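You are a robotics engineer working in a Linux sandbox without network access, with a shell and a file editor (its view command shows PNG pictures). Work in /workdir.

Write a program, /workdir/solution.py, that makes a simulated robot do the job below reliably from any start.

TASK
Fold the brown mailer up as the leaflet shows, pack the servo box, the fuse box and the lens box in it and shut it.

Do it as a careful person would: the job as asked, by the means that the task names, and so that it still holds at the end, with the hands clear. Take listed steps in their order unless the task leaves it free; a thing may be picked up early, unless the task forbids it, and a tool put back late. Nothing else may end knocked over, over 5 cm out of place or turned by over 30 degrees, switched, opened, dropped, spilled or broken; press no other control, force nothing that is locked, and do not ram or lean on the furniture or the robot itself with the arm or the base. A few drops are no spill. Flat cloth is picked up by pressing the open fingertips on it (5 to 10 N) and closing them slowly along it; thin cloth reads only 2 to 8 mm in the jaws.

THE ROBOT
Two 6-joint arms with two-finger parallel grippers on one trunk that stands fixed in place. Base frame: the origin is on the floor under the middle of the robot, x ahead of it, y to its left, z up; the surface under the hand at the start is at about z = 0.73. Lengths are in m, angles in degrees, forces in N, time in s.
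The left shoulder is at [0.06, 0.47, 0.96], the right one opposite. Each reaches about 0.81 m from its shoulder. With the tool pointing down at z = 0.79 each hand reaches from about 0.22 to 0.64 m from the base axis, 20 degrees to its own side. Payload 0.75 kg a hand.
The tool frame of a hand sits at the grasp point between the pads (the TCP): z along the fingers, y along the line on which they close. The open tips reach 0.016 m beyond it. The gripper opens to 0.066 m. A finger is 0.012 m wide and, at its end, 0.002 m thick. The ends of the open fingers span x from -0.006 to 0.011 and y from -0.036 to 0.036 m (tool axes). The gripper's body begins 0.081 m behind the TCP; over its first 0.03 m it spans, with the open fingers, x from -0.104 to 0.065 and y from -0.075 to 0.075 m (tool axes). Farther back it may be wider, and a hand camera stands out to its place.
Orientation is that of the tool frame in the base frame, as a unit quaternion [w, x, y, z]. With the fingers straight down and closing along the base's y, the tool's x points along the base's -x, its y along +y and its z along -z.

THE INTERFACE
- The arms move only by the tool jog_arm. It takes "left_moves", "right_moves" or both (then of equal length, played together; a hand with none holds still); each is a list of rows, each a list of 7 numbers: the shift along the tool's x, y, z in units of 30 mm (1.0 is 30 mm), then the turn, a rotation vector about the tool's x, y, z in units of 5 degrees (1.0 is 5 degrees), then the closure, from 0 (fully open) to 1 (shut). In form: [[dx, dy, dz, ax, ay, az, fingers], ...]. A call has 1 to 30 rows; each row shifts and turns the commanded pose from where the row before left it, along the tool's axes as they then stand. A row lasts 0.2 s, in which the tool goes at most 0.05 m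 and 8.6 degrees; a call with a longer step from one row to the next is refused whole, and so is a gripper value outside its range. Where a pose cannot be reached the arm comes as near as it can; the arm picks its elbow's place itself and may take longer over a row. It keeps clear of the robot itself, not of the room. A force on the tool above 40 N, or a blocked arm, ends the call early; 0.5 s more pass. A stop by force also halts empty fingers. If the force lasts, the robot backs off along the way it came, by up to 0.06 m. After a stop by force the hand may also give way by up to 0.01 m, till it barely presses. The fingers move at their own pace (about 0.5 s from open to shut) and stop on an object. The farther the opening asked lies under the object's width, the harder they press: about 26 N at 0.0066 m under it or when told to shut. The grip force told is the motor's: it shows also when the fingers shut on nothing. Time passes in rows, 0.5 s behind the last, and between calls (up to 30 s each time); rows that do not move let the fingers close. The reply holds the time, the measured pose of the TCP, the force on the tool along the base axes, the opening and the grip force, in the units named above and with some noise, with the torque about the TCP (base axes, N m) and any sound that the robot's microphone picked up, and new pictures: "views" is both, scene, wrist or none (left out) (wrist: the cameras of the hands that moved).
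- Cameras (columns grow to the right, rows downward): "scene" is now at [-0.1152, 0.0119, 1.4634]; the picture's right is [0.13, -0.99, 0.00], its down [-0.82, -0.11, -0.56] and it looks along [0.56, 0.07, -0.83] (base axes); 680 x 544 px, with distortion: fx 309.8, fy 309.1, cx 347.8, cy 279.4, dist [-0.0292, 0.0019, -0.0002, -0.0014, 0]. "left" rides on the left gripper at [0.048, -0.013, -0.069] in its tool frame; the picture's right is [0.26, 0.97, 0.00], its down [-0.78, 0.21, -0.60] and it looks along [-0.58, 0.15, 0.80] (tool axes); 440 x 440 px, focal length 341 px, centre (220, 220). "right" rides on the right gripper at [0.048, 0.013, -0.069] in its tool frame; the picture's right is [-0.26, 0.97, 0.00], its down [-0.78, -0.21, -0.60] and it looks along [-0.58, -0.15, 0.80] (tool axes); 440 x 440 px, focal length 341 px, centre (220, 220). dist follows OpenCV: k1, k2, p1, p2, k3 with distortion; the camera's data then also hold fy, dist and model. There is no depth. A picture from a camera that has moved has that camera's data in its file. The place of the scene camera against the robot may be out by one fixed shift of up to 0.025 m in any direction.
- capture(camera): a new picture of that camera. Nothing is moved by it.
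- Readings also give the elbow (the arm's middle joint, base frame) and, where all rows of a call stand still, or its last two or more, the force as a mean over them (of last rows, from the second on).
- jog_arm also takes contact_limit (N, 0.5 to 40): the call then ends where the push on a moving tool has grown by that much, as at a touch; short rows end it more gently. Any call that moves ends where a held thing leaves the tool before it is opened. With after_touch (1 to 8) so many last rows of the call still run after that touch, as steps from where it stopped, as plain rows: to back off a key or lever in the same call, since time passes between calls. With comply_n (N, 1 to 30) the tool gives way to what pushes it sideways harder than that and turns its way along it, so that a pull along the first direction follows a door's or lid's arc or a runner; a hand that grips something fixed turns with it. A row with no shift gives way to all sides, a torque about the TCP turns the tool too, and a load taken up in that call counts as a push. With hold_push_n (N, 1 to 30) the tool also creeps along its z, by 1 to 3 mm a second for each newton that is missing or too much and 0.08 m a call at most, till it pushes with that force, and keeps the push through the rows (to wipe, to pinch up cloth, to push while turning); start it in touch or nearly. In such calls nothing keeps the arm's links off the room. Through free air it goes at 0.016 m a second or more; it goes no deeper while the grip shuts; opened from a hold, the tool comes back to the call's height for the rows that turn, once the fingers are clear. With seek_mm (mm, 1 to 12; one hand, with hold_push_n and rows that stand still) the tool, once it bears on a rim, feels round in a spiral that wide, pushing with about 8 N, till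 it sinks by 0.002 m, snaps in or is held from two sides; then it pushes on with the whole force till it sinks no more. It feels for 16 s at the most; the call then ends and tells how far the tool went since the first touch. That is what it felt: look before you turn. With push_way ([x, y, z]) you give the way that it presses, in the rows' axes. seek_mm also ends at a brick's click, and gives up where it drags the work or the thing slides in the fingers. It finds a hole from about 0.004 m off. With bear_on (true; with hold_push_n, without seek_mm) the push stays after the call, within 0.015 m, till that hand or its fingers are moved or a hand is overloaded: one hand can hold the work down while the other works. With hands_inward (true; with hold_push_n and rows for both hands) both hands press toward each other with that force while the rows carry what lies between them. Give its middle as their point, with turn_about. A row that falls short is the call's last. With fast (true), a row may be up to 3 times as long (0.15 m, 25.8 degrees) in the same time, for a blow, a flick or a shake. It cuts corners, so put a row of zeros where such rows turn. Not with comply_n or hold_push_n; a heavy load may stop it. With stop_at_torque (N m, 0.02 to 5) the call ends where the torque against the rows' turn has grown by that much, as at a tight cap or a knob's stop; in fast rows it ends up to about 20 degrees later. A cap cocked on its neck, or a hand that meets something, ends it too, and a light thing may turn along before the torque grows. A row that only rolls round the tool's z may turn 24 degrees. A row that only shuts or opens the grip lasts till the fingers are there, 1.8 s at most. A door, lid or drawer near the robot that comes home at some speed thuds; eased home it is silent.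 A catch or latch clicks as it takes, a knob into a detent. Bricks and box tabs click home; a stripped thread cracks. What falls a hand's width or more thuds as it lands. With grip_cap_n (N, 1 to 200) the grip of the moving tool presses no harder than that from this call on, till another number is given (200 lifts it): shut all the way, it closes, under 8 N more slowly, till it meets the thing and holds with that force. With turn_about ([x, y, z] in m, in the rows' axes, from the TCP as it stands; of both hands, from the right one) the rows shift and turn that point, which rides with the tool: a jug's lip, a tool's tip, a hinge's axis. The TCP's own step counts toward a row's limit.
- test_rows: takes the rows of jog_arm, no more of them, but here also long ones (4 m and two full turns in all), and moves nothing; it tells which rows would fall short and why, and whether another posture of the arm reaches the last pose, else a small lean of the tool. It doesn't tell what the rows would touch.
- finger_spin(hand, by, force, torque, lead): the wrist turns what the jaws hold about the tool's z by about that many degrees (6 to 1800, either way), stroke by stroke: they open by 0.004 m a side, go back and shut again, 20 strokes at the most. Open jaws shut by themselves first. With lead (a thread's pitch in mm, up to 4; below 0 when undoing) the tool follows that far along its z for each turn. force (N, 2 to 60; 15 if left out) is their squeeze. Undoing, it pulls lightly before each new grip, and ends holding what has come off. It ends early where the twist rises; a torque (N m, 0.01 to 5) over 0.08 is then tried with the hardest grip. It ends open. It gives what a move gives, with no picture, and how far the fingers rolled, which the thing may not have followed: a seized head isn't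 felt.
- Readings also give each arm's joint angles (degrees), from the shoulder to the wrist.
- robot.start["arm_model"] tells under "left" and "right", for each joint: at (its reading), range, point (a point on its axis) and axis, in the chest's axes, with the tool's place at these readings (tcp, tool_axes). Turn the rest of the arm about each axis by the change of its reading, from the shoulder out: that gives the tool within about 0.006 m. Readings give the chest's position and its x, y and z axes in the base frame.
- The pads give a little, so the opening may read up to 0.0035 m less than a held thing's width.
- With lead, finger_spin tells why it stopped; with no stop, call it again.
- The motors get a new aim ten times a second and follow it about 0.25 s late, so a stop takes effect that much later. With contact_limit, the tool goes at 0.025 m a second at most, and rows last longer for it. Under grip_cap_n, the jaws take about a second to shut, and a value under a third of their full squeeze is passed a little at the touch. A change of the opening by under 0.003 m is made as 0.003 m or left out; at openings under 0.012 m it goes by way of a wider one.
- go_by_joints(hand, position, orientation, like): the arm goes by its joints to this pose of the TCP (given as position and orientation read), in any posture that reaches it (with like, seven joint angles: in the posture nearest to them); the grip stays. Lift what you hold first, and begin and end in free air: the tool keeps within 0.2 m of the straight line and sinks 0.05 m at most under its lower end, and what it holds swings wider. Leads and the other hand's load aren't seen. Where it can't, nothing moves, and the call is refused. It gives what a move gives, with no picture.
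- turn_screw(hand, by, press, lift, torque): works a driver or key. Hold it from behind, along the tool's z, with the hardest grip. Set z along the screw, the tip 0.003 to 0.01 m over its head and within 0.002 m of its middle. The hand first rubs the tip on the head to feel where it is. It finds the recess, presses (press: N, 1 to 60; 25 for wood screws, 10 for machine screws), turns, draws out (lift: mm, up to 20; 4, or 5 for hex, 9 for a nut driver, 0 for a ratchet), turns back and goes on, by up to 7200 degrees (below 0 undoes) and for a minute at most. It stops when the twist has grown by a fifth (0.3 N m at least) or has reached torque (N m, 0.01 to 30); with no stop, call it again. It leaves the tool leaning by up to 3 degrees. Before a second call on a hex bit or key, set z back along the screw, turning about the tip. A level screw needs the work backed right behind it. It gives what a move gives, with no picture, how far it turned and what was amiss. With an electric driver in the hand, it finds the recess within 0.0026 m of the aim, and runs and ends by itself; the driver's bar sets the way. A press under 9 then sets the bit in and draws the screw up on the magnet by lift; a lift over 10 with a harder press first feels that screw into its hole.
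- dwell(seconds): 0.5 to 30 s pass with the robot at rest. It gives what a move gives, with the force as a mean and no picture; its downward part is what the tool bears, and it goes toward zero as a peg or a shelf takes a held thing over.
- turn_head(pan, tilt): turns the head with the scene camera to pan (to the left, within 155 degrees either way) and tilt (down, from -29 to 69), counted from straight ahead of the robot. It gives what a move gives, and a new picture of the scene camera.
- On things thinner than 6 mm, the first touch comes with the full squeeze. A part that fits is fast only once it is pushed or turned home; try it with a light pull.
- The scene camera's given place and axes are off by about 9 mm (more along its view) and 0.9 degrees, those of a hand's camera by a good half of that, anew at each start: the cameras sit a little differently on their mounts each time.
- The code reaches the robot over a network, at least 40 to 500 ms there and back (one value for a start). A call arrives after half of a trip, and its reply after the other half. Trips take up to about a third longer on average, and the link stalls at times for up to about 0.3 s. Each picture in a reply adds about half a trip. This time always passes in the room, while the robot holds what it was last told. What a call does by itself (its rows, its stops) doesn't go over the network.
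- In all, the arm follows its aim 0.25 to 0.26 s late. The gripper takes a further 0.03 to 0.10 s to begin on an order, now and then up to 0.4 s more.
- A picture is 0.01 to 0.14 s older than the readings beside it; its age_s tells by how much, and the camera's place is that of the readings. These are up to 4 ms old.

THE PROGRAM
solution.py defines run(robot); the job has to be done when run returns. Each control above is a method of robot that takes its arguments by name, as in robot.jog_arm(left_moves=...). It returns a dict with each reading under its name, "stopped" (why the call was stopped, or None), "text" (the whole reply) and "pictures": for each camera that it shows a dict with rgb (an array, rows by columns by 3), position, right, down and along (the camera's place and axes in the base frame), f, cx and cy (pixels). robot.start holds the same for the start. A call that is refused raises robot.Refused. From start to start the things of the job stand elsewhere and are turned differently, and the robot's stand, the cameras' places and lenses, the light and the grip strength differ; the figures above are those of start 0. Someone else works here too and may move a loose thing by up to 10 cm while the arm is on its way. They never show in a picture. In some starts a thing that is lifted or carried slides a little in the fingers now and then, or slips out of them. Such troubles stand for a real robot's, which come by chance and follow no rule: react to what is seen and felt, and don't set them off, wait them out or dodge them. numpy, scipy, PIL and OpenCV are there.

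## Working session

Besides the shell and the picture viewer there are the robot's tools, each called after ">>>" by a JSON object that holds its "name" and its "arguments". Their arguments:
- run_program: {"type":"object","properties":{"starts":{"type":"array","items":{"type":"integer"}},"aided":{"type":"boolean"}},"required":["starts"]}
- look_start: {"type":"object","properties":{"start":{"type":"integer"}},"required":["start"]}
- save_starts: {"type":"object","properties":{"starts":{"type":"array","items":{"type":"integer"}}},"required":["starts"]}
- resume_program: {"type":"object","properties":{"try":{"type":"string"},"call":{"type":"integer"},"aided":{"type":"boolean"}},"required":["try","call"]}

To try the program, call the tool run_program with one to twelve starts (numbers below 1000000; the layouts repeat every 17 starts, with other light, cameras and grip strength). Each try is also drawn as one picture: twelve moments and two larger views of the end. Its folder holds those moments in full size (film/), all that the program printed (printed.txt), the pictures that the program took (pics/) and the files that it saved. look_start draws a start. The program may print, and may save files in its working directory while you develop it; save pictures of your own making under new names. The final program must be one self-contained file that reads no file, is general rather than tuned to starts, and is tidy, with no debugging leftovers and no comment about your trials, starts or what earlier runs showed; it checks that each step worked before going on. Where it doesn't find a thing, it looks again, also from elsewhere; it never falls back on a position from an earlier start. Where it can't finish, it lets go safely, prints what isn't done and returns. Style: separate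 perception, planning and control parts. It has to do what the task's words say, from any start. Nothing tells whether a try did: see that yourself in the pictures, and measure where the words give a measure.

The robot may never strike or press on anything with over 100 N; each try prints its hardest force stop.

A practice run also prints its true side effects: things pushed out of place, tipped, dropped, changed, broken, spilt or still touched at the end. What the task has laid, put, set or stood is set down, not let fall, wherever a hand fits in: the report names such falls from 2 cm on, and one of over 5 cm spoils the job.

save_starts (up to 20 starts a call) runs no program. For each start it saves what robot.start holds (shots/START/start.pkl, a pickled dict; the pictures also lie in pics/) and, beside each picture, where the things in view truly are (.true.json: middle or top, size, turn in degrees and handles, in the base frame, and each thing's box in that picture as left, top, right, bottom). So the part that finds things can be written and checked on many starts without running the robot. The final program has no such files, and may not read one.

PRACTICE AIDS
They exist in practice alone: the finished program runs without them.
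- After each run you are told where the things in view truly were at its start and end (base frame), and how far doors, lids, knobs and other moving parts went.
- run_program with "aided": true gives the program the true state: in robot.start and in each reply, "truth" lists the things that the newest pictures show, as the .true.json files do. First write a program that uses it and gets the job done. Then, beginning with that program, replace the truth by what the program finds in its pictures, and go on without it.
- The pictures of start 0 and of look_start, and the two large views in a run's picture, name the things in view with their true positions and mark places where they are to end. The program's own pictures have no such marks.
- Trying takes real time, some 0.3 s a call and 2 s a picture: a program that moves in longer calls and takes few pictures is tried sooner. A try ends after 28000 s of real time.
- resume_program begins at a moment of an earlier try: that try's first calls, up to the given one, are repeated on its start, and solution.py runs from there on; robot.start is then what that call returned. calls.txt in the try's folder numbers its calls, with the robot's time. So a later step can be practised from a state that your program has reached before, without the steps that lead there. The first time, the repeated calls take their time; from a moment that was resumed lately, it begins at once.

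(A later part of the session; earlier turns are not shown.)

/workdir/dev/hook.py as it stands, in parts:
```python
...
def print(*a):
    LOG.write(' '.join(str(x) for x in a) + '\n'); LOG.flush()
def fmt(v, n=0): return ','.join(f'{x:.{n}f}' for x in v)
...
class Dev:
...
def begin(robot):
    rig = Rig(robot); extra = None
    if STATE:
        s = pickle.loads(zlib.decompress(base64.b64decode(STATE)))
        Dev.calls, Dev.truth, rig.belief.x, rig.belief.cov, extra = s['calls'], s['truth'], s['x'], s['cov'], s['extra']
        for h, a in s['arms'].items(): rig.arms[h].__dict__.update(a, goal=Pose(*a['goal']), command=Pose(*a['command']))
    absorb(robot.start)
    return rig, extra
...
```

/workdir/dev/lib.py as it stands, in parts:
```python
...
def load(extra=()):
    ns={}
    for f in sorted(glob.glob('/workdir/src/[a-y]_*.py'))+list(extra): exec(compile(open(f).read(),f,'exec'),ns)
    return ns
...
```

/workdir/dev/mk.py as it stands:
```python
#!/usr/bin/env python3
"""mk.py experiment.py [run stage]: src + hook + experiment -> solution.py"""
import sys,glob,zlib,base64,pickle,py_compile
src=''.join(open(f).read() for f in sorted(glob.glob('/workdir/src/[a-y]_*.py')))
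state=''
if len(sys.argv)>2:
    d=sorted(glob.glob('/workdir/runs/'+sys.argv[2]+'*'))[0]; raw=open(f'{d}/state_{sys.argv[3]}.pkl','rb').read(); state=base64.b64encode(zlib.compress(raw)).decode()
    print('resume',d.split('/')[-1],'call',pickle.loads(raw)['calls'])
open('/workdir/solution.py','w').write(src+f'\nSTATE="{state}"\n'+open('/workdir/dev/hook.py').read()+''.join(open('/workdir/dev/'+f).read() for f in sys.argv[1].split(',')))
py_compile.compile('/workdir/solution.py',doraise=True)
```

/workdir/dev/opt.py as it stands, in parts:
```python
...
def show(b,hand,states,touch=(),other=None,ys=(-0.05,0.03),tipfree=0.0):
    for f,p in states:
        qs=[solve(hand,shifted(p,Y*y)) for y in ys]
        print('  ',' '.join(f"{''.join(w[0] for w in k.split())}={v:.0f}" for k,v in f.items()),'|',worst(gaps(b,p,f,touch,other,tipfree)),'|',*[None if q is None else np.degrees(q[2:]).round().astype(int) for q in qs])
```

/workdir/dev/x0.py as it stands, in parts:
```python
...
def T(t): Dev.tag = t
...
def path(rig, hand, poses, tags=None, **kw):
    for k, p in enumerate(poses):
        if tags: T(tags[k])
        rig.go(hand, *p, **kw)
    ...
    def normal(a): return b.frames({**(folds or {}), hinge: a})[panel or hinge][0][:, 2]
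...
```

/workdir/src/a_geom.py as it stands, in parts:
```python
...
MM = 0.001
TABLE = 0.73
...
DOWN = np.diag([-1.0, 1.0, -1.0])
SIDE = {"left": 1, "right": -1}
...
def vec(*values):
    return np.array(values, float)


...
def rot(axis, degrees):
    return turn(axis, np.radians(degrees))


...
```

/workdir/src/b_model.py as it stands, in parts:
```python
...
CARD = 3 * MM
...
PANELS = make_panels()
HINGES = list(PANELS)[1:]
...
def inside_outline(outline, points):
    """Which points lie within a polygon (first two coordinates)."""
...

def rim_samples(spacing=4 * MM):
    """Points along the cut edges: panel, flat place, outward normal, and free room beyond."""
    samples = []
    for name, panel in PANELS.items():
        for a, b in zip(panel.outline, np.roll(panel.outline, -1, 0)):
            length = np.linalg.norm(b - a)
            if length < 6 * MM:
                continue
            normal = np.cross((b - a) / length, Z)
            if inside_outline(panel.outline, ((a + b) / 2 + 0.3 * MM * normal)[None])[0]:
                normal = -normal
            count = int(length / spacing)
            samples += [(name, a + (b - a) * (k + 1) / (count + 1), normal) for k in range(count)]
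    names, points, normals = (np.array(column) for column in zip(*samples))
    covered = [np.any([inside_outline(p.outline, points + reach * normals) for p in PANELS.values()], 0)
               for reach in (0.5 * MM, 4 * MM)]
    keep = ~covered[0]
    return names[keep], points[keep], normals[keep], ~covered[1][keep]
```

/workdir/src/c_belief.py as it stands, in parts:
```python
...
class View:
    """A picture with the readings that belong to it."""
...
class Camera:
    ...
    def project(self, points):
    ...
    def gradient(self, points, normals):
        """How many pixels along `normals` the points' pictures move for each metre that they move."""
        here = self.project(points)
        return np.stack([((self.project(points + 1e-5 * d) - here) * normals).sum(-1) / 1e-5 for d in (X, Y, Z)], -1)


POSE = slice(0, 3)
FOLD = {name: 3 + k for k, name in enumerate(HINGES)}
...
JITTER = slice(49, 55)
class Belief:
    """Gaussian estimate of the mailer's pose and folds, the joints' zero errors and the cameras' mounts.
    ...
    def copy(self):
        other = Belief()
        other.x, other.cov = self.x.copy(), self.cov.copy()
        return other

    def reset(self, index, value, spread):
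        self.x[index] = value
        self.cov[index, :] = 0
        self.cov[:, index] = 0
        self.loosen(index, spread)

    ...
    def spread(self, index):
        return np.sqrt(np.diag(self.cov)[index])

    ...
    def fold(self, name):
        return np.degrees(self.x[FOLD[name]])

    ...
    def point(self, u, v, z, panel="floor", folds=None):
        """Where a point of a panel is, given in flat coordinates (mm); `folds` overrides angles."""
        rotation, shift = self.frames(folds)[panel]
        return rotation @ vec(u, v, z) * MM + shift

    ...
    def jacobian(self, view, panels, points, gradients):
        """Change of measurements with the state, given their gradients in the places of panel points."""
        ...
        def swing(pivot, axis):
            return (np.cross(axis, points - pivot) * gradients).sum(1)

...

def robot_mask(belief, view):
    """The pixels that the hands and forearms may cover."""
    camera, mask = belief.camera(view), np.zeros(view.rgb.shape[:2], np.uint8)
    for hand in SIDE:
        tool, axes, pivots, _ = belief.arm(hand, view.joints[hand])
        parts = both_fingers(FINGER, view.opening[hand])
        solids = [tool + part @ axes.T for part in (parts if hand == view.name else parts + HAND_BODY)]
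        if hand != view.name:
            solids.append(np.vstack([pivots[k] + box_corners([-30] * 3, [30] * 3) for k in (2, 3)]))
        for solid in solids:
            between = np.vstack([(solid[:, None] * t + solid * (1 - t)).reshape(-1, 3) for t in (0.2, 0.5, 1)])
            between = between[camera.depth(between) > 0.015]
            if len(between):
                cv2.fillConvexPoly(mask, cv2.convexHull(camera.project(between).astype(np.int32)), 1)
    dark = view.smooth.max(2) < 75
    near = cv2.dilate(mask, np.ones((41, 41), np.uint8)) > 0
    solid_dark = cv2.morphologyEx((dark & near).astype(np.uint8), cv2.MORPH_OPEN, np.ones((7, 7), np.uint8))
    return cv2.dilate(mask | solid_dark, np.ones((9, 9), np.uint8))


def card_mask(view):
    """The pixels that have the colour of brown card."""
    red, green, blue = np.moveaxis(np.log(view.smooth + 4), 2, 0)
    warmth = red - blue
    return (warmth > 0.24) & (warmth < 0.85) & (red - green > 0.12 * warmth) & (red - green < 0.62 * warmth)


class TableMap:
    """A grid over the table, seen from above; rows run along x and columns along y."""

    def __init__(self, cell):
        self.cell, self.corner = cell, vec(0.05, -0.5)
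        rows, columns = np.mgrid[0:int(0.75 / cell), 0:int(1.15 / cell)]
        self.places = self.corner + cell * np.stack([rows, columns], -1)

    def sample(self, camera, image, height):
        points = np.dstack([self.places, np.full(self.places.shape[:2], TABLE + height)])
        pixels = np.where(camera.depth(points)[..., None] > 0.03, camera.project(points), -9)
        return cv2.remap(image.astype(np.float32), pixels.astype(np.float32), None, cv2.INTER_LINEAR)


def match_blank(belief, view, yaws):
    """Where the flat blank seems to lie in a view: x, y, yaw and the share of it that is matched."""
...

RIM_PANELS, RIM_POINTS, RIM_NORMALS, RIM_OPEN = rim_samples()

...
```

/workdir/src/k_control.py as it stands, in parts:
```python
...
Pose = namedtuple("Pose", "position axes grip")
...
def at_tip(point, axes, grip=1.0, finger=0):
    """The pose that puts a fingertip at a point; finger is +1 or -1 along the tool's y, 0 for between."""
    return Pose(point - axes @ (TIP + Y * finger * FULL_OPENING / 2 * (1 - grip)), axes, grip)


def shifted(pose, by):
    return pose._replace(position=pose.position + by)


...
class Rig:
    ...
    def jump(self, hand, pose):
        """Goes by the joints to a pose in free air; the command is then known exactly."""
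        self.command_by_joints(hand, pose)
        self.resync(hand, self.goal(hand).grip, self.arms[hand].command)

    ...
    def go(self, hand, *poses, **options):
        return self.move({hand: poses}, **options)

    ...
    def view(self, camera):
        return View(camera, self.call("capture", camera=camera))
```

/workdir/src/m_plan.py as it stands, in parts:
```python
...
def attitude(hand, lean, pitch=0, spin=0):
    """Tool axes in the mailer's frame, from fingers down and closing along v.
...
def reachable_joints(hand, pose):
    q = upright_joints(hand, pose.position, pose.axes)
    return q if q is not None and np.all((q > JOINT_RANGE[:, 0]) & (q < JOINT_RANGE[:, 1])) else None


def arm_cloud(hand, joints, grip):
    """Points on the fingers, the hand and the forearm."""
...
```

View /tmp/m.png

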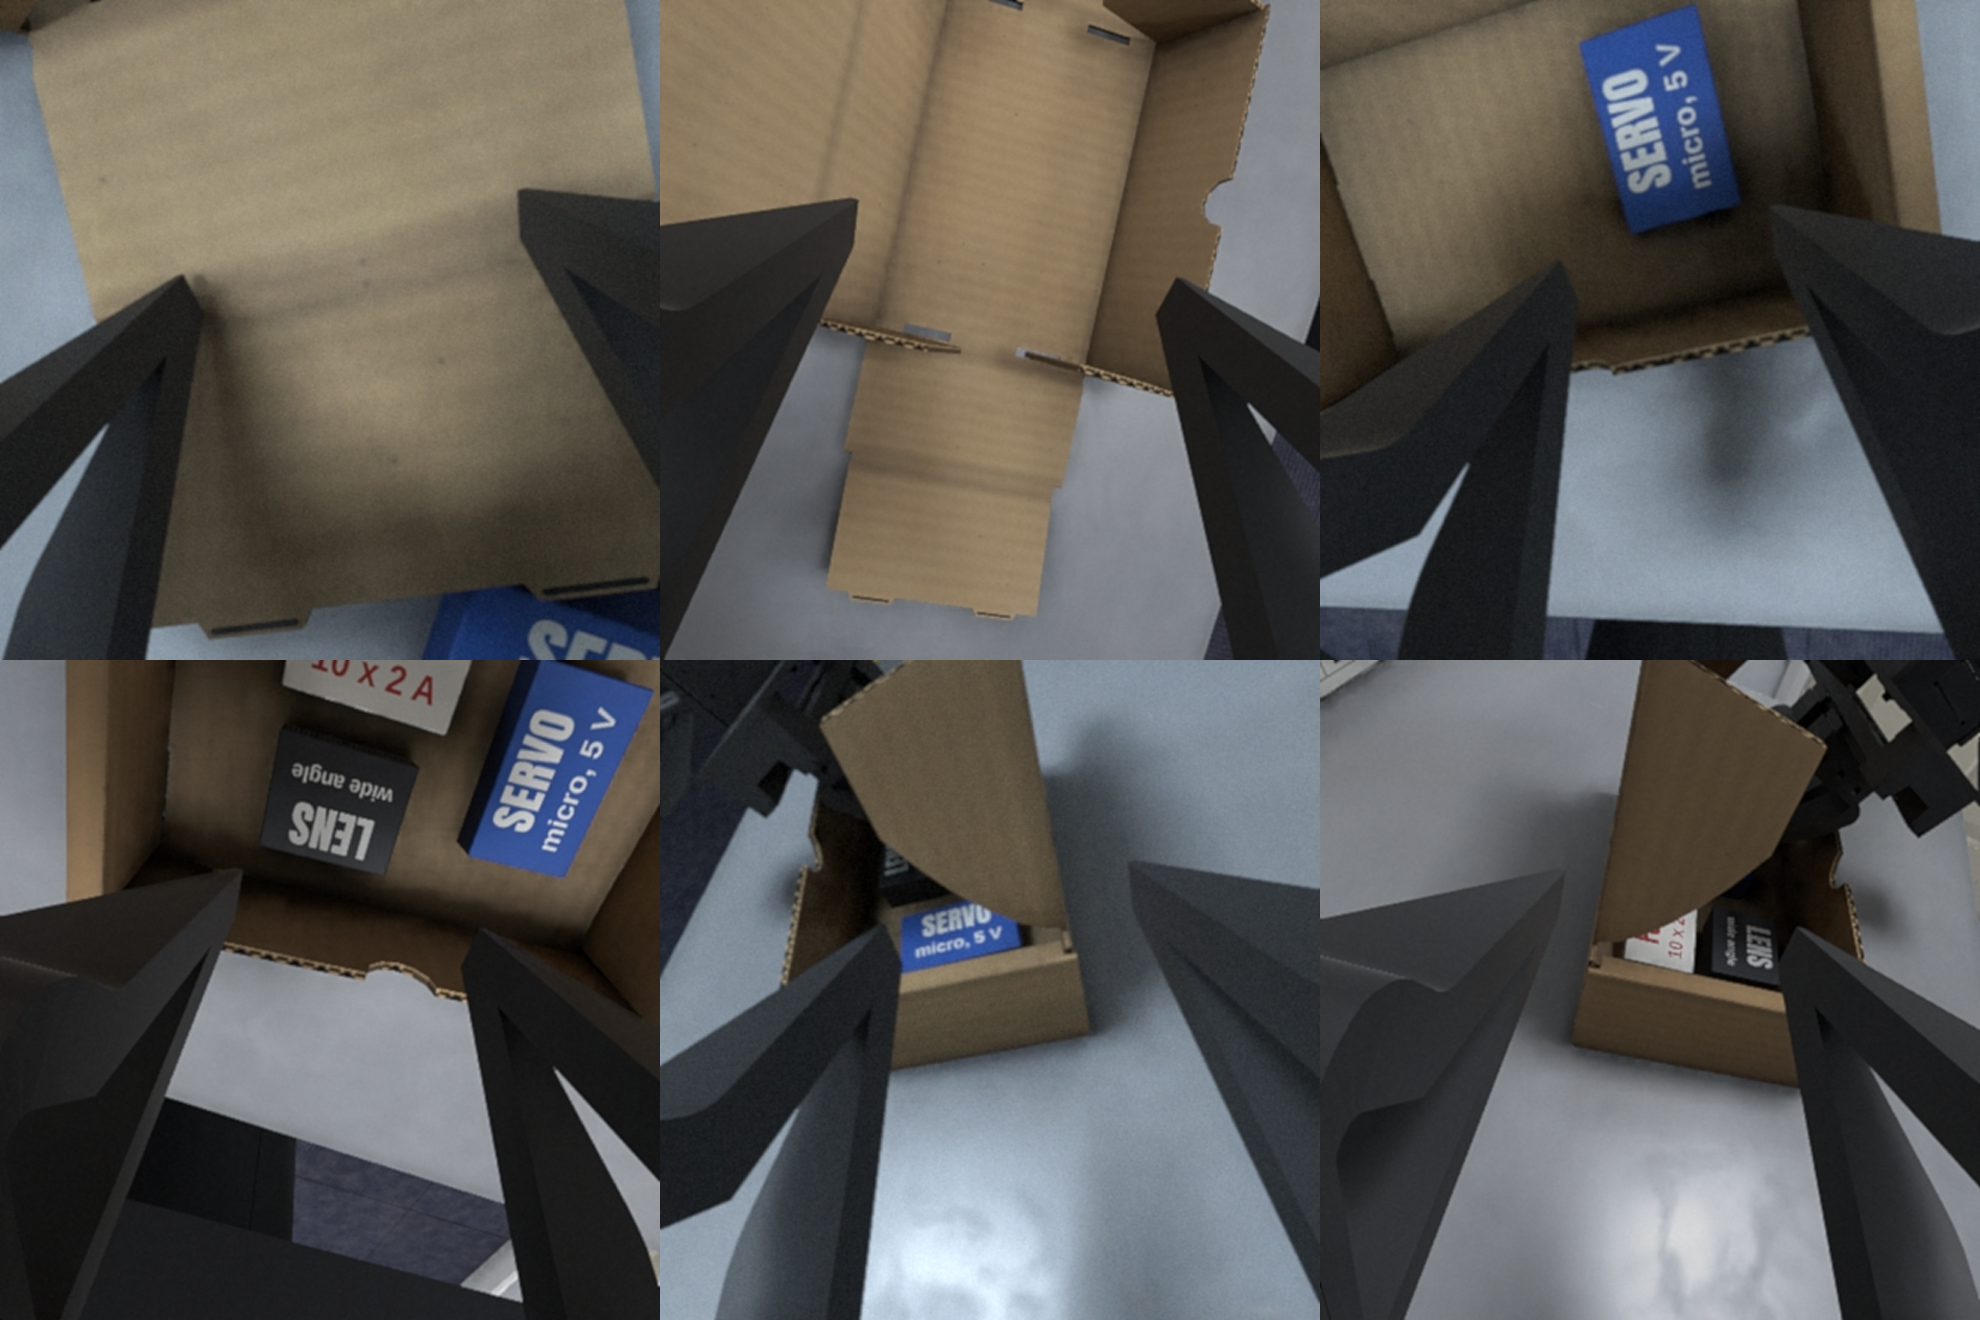

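```bash
cd /workdir; cp -r src src_old; python3 - <<'E'
s=open('src/b_model.py').read()
s=s[:s.index('def rim_samples')]+'''def edge_pieces(longest=20 * MM, samples=5):
    """Short stretches of the edges of both faces of all panels: their panels and flat sample points."""
    names, points = [], []
    for name, panel in PANELS.items():
        for a, b in zip(panel.outline, np.roll(panel.outline, -1, 0)):
            length = np.linalg.norm(b - a)
            if length > 9 * MM:
                count = int(np.ceil(length / longest))
                for piece in np.linspace(a, b, count * samples + 2)[1:-1].reshape(count, samples, 3):
                    names += [name, name]
                    points += [piece - Z * CARD / 2, piece + Z * CARD / 2]
    return np.array(names), np.array(points)


EDGE_PANELS, EDGE_POINTS = edge_pieces()


def cast_rays(frames, eye, targets):
    """What rays from an eye through targets meet first on the mailer.

    Gives the range as a share of the target's (infinite for a miss) and the face's normal (zero on a cut rim).
    """
    nearest, normals = np.full(len(targets), np.inf), np.zeros((len(targets), 3))
    for name, (rotation, shift) in frames.items():
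        start, rays = (eye - shift) @ rotation, (targets - eye) @ rotation
        facing = 1 if start[2] > CARD / 2 else -1
        for layer in (1, 0.5, 0, -0.5, -1):
            share = (CARD / 2 * (1 + facing * layer) - start[2]) / np.where(np.abs(rays[:, 2]) > 1e-9, rays[:, 2], 1e-9)
            hits = np.flatnonzero((share > 0) & (share < nearest))
            hits = hits[inside_outline(PANELS[name].outline, start + share[hits, None] * rays[hits])]
            nearest[hits], normals[hits] = share[hits], (layer == 1) * facing * rotation[:, 2]
    return nearest, normals
'''
open('src/b_model.py','w').write(s)
s=open('src/c_belief.py').read()
s=s[:s.index('RIM_PANELS, RIM_POINTS')]+'''Edges = namedtuple("Edges", "panels points pixels normals outline")


def unit(vectors):
    return vectors / (np.linalg.norm(vectors, axis=-1, keepdims=True) + 1e-12)


def visible_edges(belief, view):
    """The edge pieces that a view should show. On the mailer's outline, the normals point away from the card."""
    camera, frames = belief.camera(view), belief.frames()
    points = np.array([flat @ frames[name][0].T + frames[name][1] for name, flat in zip(EDGE_PANELS, EDGE_POINTS)])
    pixels, depth = camera.project(points), camera.depth(points[:, 2])
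    tangents = pixels[:, -1] - pixels[:, 0]
    keep = ((depth > 0.04) & (np.linalg.norm(tangents, axis=1) > 2.5)
            & np.all((pixels[:, 2] > -30) & (pixels[:, 2] < vec(*view.rgb.shape[1::-1]) + 30), 1))
    panels, points, pixels, depth, tangents = (a[keep] for a in (EDGE_PANELS, points, pixels, depth, tangents))
    middle, pixel_size = points[:, 2], depth[:, None] / view.focal[0]
    across = unit(np.cross(points[:, -1] - points[:, 0], middle - camera.position))
    probes = [middle + side * reach * across for reach in (0.3 * MM, 3 * pixel_size) for side in (-1, 1)]
    ranges, faces = cast_rays(frames, camera.position, np.vstack(probes))
    ranges, faces = ranges.reshape(4, -1), faces.reshape(4, -1, 3)
    empty = np.isinf(ranges)
    unhidden = np.abs(np.minimum(*ranges[:2]) - 1) * depth < 2.5 * MM
    outline = (empty[0] != empty[1]) & np.all(empty[:2] == empty[2:], 0)
    crease = ~empty.any(0) & (np.linalg.norm(faces[0] - faces[1], axis=1) > 0.5) & (pixel_size[:, 0] < 1.1 * MM)
    away = camera.project(middle + np.where(empty[0], -1, 1)[:, None] * MM * across) - pixels[:, 2]
    normals = unit(tangents[:, ::-1] * (-1, 1))
    normals *= np.sign((away * normals).sum(1))[:, None]
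    keep = unhidden & (outline | crease)
    return Edges(*(a[keep] for a in (panels, points, pixels, normals, outline)))


def find_steps(view, mask, edges, reach, count=4):
    """For each edge piece, the offsets of the clearest steps along its normal and their odds of being that edge."""
    offsets = np.arange(-reach - 2.0, reach + 2.1, 0.5)
    line = edges.pixels[:, :, None] + offsets[:, None] * edges.normals[:, None, None]
    where = [line[..., 1], line[..., 0]]
    hidden = map_coordinates(mask, where, order=0, cval=1).any(1)
    red, blue = (map_coordinates(view.smooth[..., k], where, order=1).mean(1) for k in (0, 2))
    signal = np.where(hidden, np.nan, np.where(edges.outline[:, None], red - blue, red))
    fall = np.nan_to_num(signal[:, :-6] - signal[:, 6:])
    fall = np.where(edges.outline[:, None], fall, np.abs(fall))
    before, at, after = fall[:, :-2], fall[:, 1:-1], fall[:, 2:]
    contrast = at / (np.maximum(red[:, 1:-7], red[:, 7:-1]) + 20)
    odds = np.where(edges.outline[:, None], 600 * (contrast - 0.09), 300 * (contrast - 0.05))
    odds = np.clip(odds, 0, np.where(edges.outline, 100, 25)[:, None])
    odds *= (at > before) & (at >= after) & (before > 0) & (after > 0)
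    fine = offsets[4:-4] + 0.25 * (before - after) / np.minimum(before - 2 * at + after, -1e-6)
    best = np.argsort(-odds / (1 + (offsets[4:-4] / reach) ** 2), 1)[:, :count]
    return np.take_along_axis(fine, best, 1), np.take_along_axis(odds, best, 1)


def best_pairing(mean, cov, rows, steps, odds, noise, width=24):
    """Pairs edge pieces with steps by a beam search over Kalman updates: the best mean, covariance and score."""
    means, covs, scores = mean[None], cov[None], np.zeros(1)
    for k in np.argsort(np.einsum("ij,jk,ik->i", rows, cov, rows) / (odds.max(1) + 1e-9)):
        gains = covs @ rows[k]
        variances = (gains @ rows[k] + noise[k] ** 2)[:, None]
        errors = steps[k] - (means @ rows[k])[:, None]
        rewards = np.log(odds[k] + 1e-9) - 0.5 * (np.log(2 * np.pi * variances) + errors ** 2 / variances)
        skip = np.where(rewards.max(1) > 1, -2.0, 0.0)
        options = scores[:, None] + np.column_stack([rewards, skip])
        parents, picks = np.unravel_index(np.argsort(-options, None)[:width], options.shape)
        alive = options[parents, picks] > options.max() - 25
        parents, picks = parents[alive], picks[alive]
        weighted = gains[parents] / variances[parents] * (picks < len(odds[k]))[:, None]
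        means = means[parents] + weighted * errors[parents, np.minimum(picks, len(odds[k]) - 1), None]
        covs = covs[parents] - weighted[:, :, None] * gains[parents, None]
        scores = options[parents, picks]
    return means[0], covs[0], scores[0]


Fit = namedtuple("Fit", "belief score share")


def fit_mailer(belief, view, begin=None):
    """The belief after fitting the mailer's edges in a view, a score, and the share of its outline that was found.

    `begin` is a state from which the search sets out, if not from the belief's own.
    """
    prior = belief.copy()
    prior.reset(JITTER, 0, [0.5 * MM] * 3 + [0.002] * 3)
    fit, mask, score, share = prior.copy(), robot_mask(prior, view), 0, 0
    fit.x = fit.x if begin is None else begin.copy()
    for slack, limit in ((1.5, 60), (1.0, 40), (0.6, 8), (0.5, 4)):
        edges, camera = visible_edges(fit, view), fit.camera(view)
        if len(edges.panels) < 4:
            return Fit(belief, 0, 0)
        gradients = camera.gradient(edges.points[:, 2], edges.normals)
        rows = fit.jacobian(view, edges.panels, edges.points[:, 2], gradients)
        reach = np.clip(3 * np.sqrt(np.einsum("ij,jk,ik->i", rows, prior.cov, rows).max()), 4, limit)
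        steps, odds = find_steps(view, mask, edges, np.ceil(reach))
        noise = np.hypot(slack, np.where(edges.outline, 0.3, 0.6) * MM * np.linalg.norm(gradients, axis=1))
        change, fit.cov, score = best_pairing(prior.x - fit.x, prior.cov, rows, steps, odds, noise)
        fit.x = fit.x + change
        found = np.any((np.abs(steps - (rows @ change)[:, None]) < 2.5 * noise[:, None]) & (odds > 0), 1)
        open_air = edges.outline & ~map_coordinates(mask, edges.pixels.T[::-1], order=0, cval=1).any(0)
        share = found[open_air].sum() / (open_air.sum() + 2)
    fit.reset(JITTER, 0, 1e-4)
    return Fit(fit, score, share)
'''
open('src/c_belief.py','w').write(s)
E
cat > dev/fitlib.py <<'E'
import sys; sys.path.insert(0,'/workdir/dev')
from lib import *
TRUE_NAME = {'front': 'front wall', 'back': 'back wall', 'lid': 'lid', 'tuck': 'tuck flap'}
for _s in SIDE:
    TRUE_NAME.update({_s + ' front ear': _s + ' front ear', _s + ' back ear': _s + ' back ear', _s + ' wing': _s + ' lid wing',
                      _s + ' outer': _s + ' outer wall', _s + ' top': _s + ' wall top', _s + ' inner': _s + ' inner wall'})
def short(n): return ''.join(w[0] for w in n.split())
def captures(r): return [e for e in pickle.load(open(sorted(glob.glob(f'/workdir/runs/{r}*'))[0]+'/log.pkl','rb')) if e['name']=='capture']
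def view_of(e): return View(list(e['reply']['pictures'])[0],e['reply'])
def true_belief(e):
    b=Belief(); b.x=e['x'].copy(); b.cov=e['cov'].copy(); T=e['truth']
    for n,t in TRUE_NAME.items():
        if t in T: b.reset(FOLD[n],np.radians(T[t]['now']),1e-4)
    m=T['brown mailer']; b.reset(POSE,vec(*m['centre'][:2],np.radians(m['yaw']+90)),1e-4); return b
def overlay(b,v,scale=1.5,crop=None):
    e=visible_edges(b,v); im=cv2.resize(v.rgb,None,fx=scale,fy=scale,interpolation=cv2.INTER_CUBIC)
    m=cv2.resize(robot_mask(b,v),None,fx=scale,fy=scale)>0; im[m]=im[m]*0.7+vec(0,0,40)
    for p,o in zip(e.pixels,e.outline):
        a,c=((p[[0,-1]]+0.5)*scale-0.5)*16
        cv2.line(im,tuple(a.astype(int)),tuple(c.astype(int)),(255,0,0) if o else (0,255,0),1,cv2.LINE_AA,4)
    if v.name=='scene':
        c=(b.camera(v).project(b.point(30,0,60))*scale).astype(int); h=330; im=np.pad(im,((h,h),(h,h),(0,0)))[c[1]:c[1]+2*h,c[0]:c[0]+2*h]
    return im
def save(ims,cols=3,path='/tmp/m.png'):
    ims=list(ims)+[np.zeros_like(ims[0])]*(-len(ims)%cols)
    cv2.imwrite(path,np.vstack([np.hstack(ims[i:i+cols]) for i in range(0,len(ims),cols)])[:,:,::-1])
E
cat > /tmp/t.py <<'E'
import sys; sys.path.insert(0,'/workdir/dev')
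from fitlib import *
rng=np.random.default_rng(0); ims=[]
for r,n in (('076',190),('076',196),('076',200),('071',364),('074',412),('070',335)):
    e=[c for c in captures(r) if c['n']==n][0]; v=view_of(e); t=true_belief(e); b=t.copy()
    b.reset(POSE,t.x[POSE]+rng.normal(size=3)*(0.003,0.003,0.02),(0.004,0.004,0.03))
    loose=[h for h in HINGES if 10<t.fold(h) and not(h.split()[-1] in('outer','top','inner') and t.fold(h)>70)]
    for h in loose: b.reset(FOLD[h],t.x[FOLD[h]]+rng.normal()*0.1,0.14)
    t0=time.time(); f=fit_mailer(b,v); F=f.belief
    print(r,n,v.name,f'{time.time()-t0:.1f}s score {f.score:.0f} share {f.share:.2f}',np.round((F.x[:3]-t.x[:3])*(1000,1000,57.3),1),' '.join(f'{short(h)}={F.fold(h)-t.fold(h):.1f}/{57.3*F.spread(FOLD[h]):.1f}' for h in loose))
    ims.append(overlay(F,v,3 if v.name=='scene' else 1.5))
save(ims)
E
python3 /tmp/t.py
```

```text
076 190 left 0.1s score 69 share 0.89 [ 1.6 -1.6 -0.5] f=1.0/1.1 b=-0.8/1.1 lfe=-1.3/0.9 lbe=-1.2/1.0 li=2.1/1.5 rfe=-4.0/8.0 rbe=-7.3/8.0 ri=-3.6/8.0
076 196 left 0.1s score 84 share 0.89 [ 2.3 -0.9 -0. ] f=-1.3/0.8 b=1.3/1.7 lfe=-1.1/0.5 lbe=-1.4/0.4 li=3.0/7.5 rfe=6.0/8.0 rbe=-3.0/2.6 ri=7.8/8.0
076 200 scene 0.1s score 114 share 0.79 [ 2.3  0.4 -0.2] f=0.5/8.0 b=1.8/0.8 lfe=-5.3/8.0 lbe=-2.6/8.0 li=-0.8/2.6 rfe=-5.8/8.0 rbe=-0.8/1.2 ri=-0.9/8.0
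071 364 right 0.1s score 33 share 0.78 [ 1.5  0.1 -0.8] f=-0.2/1.2 b=-0.6/0.3 t=4.5/8.0 lfe=8.6/8.0 lbe=-7.2/8.0 rfe=8.7/8.0 rbe=7.7/8.0 rw=-3.8/1.1
074 412 scene 0.1s score 44 share 0.80 [1.7 0.2 0.2] f=11.3/8.0 b=10.3/8.0 l=7.5/8.0 t=2.0/8.0 lfe=-6.9/8.0 lbe=-0.0/8.0 lw=3.8/8.0 rfe=-7.4/8.0 rbe=2.3/8.0 rw=2.5/8.0
070 335 scene 0.1s score 174 share 0.92 [ 3.8 -0.5  0.3] f=-3.5/8.0 b=0.8/0.3 lfe=10.0/8.0 lbe=-2.8/8.0 rfe=1.9/8.0 rbe=-1.5/8.0
```

View /tmp/m.png

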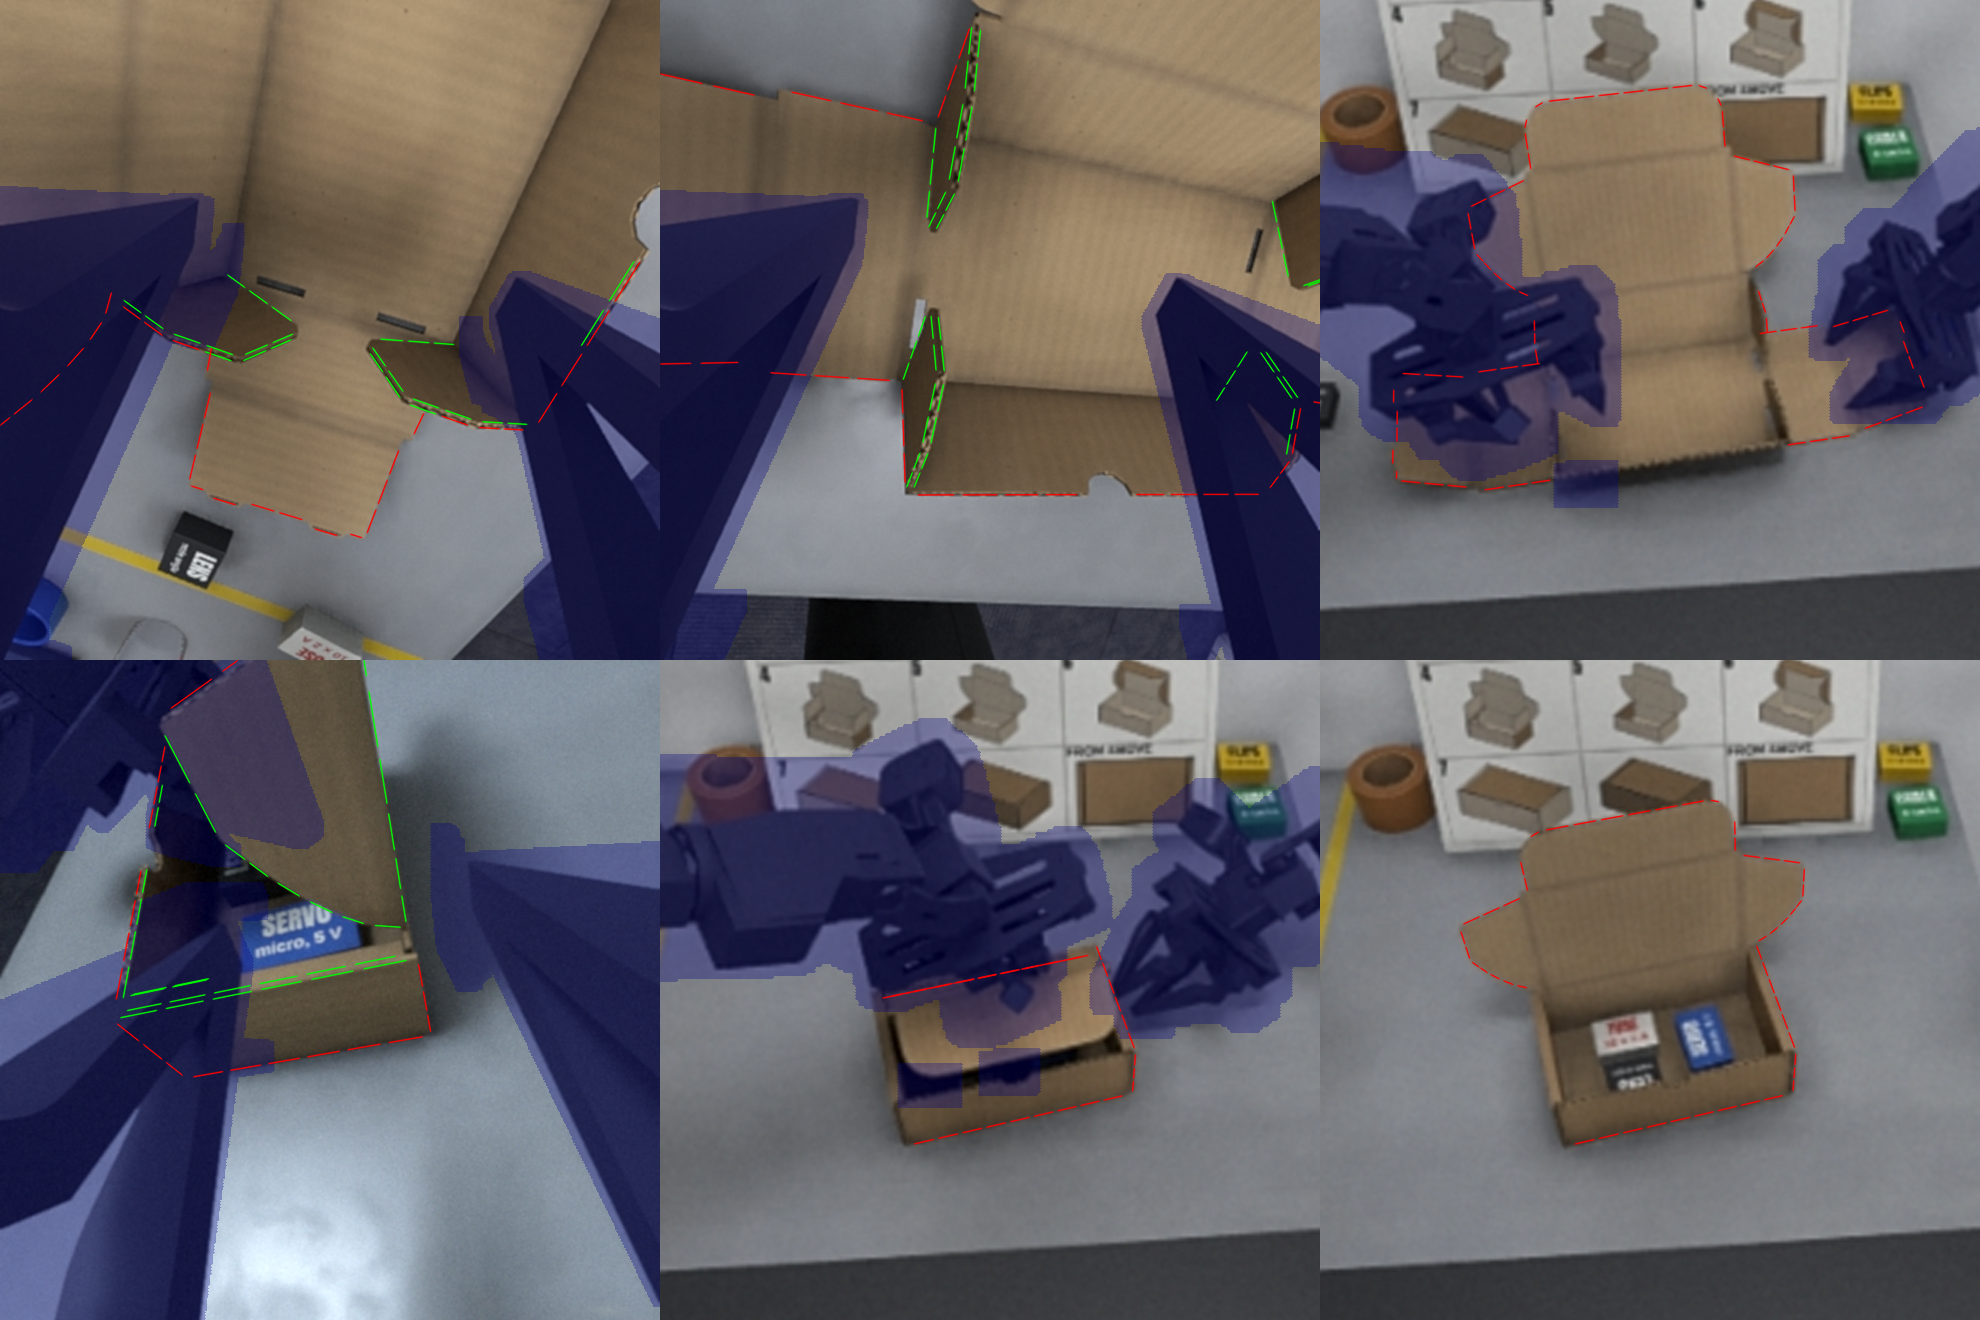

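```bash
cd /workdir; python3 - <<'E'
s=open('src/c_belief.py').read()
s=s.replace("    dark = view.smooth.max(2) < 75\n","    dark = (view.smooth.max(2) < 75) & ~card_mask(view)\n")
a=s.index('def card_mask'); b=s.index('class TableMap'); cm=s[a:b]; s=s[:a]+s[b:]
s=s.replace('def robot_mask',cm+'def robot_mask')
open('src/c_belief.py','w').write(s)
E
cat > dev/s0.py <<'E'
def camera_pose(hand, target, distance, axes, grip=0.0):
    s = SIDE[hand]
    return Pose(target - axes @ (vec(0.048, -s * 0.013, -0.069) + distance * vec(-0.58, s * 0.15, 0.80)), axes, grip)
def home(hand): return Pose(vec(0.27, SIDE[hand] * 0.40, 0.96), DOWN, 0.0)
def ok(hand, p):
    q = reachable_joints(hand, p)
    if q is None: return False
    c = arm_cloud(hand, q, 0.0)
    return c[:, 2].min() > TABLE + 0.05 and c[c[:, 2] < 1.0, 0].max(initial=0) < 0.56 and np.hypot(np.maximum(c[:, 0] - 0.18, 0), np.maximum(c[:, 2] - 0.83, 0)).min() > 0.02
def vantage(hand, target, dist, lean, pitch, spin):
    opts = sorted(((a, b) for a in range(0, 50, 10) for b in range(-30, 31, 10)), key=lambda o: np.hypot(*o))
    for a, b in opts:
        p = camera_pose(hand, target, dist, attitude(hand, lean + a, pitch + b, spin))
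        if ok(hand, p): return p, (a, b)
    return None, None
def err(rig):
    m = Dev.truth['brown mailer']; return fmt((rig.belief.x[:3] - vec(*m['centre'][:2], np.radians(m['yaw'] + 90))) * (1000, 1000, 57.3), 1)
def main(rig, extra):
    Dev.verbose = False
    for h in SIDE: rig.jump(h, home(h))
    v = rig.view('scene'); b = rig.belief
    p, s = match_blank(b, v, np.radians(np.arange(-180, 180, 3)))
    b.reset(POSE, p, (0.05, 0.05, 0.3)); f = fit_mailer(b, v); rig.belief = f.belief; print('scene', round(s, 2), round(f.score), round(f.share, 2), err(rig))
    for h, s in SIDE.items():
        for lean, pitch, spin, aim, dist in ((15, 20, 0, (120, 30), 0.3), (35, 0, -20, (130, 60), 0.2), (5, 0, 40, (40, 70), 0.26), (0, 0, 90, (60, 40), 0.3), (5, -15, 150, (30, 100), 0.24), (0, -20, 100, (140, 90), 0.18)):
            p, o = vantage(h, rig.belief.point(aim[0], s * aim[1], 0), dist, lean, pitch, spin)
            if p is None: print('none'); continue
            rig.go(h, *rig.swing(h, p), hold=2)
            v = rig.view(h); f = fit_mailer(rig.belief, v)
            if f.share > 0.7: rig.belief = f.belief
            print(h, o, round(f.score), round(f.share, 2), err(rig))
        for name in (('fuse', 'lens') if h == 'left' else ('servo',)):
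            t = Dev.truth[name + ' box']; c = vec(*t['centre'][:2], TABLE)
            opts = [at_tip(c + Z * 0.075, rot(Z, t['yaw'] + k) @ DOWN @ rot(Y, tilt), 0.0) for tilt in ((24, 0) if name != 'lens' else (0, 24)) for k in (0, 180, 90, 270)]
            opts = [p for p in opts if ok(h, p)]
            if not opts: print('no hover', name); continue
            rig.go(h, *rig.swing(h, shifted(opts[0], Z * 0.04)), opts[0], hold=2); Dev.tag = name; rig.view(h); Dev.tag = ''; rig.shift(h, Z * 0.04)
        rig.go(h, *rig.swing(h, home(h)))
    v = rig.view('scene'); f = fit_mailer(rig.belief, v); rig.belief = f.belief; print('scene', round(f.score), round(f.share, 2), err(rig)); Dev.log[-1]['x'] = rig.belief.x.copy()
E
python3 dev/mk.py s0.py
```

```text
(no output)
```

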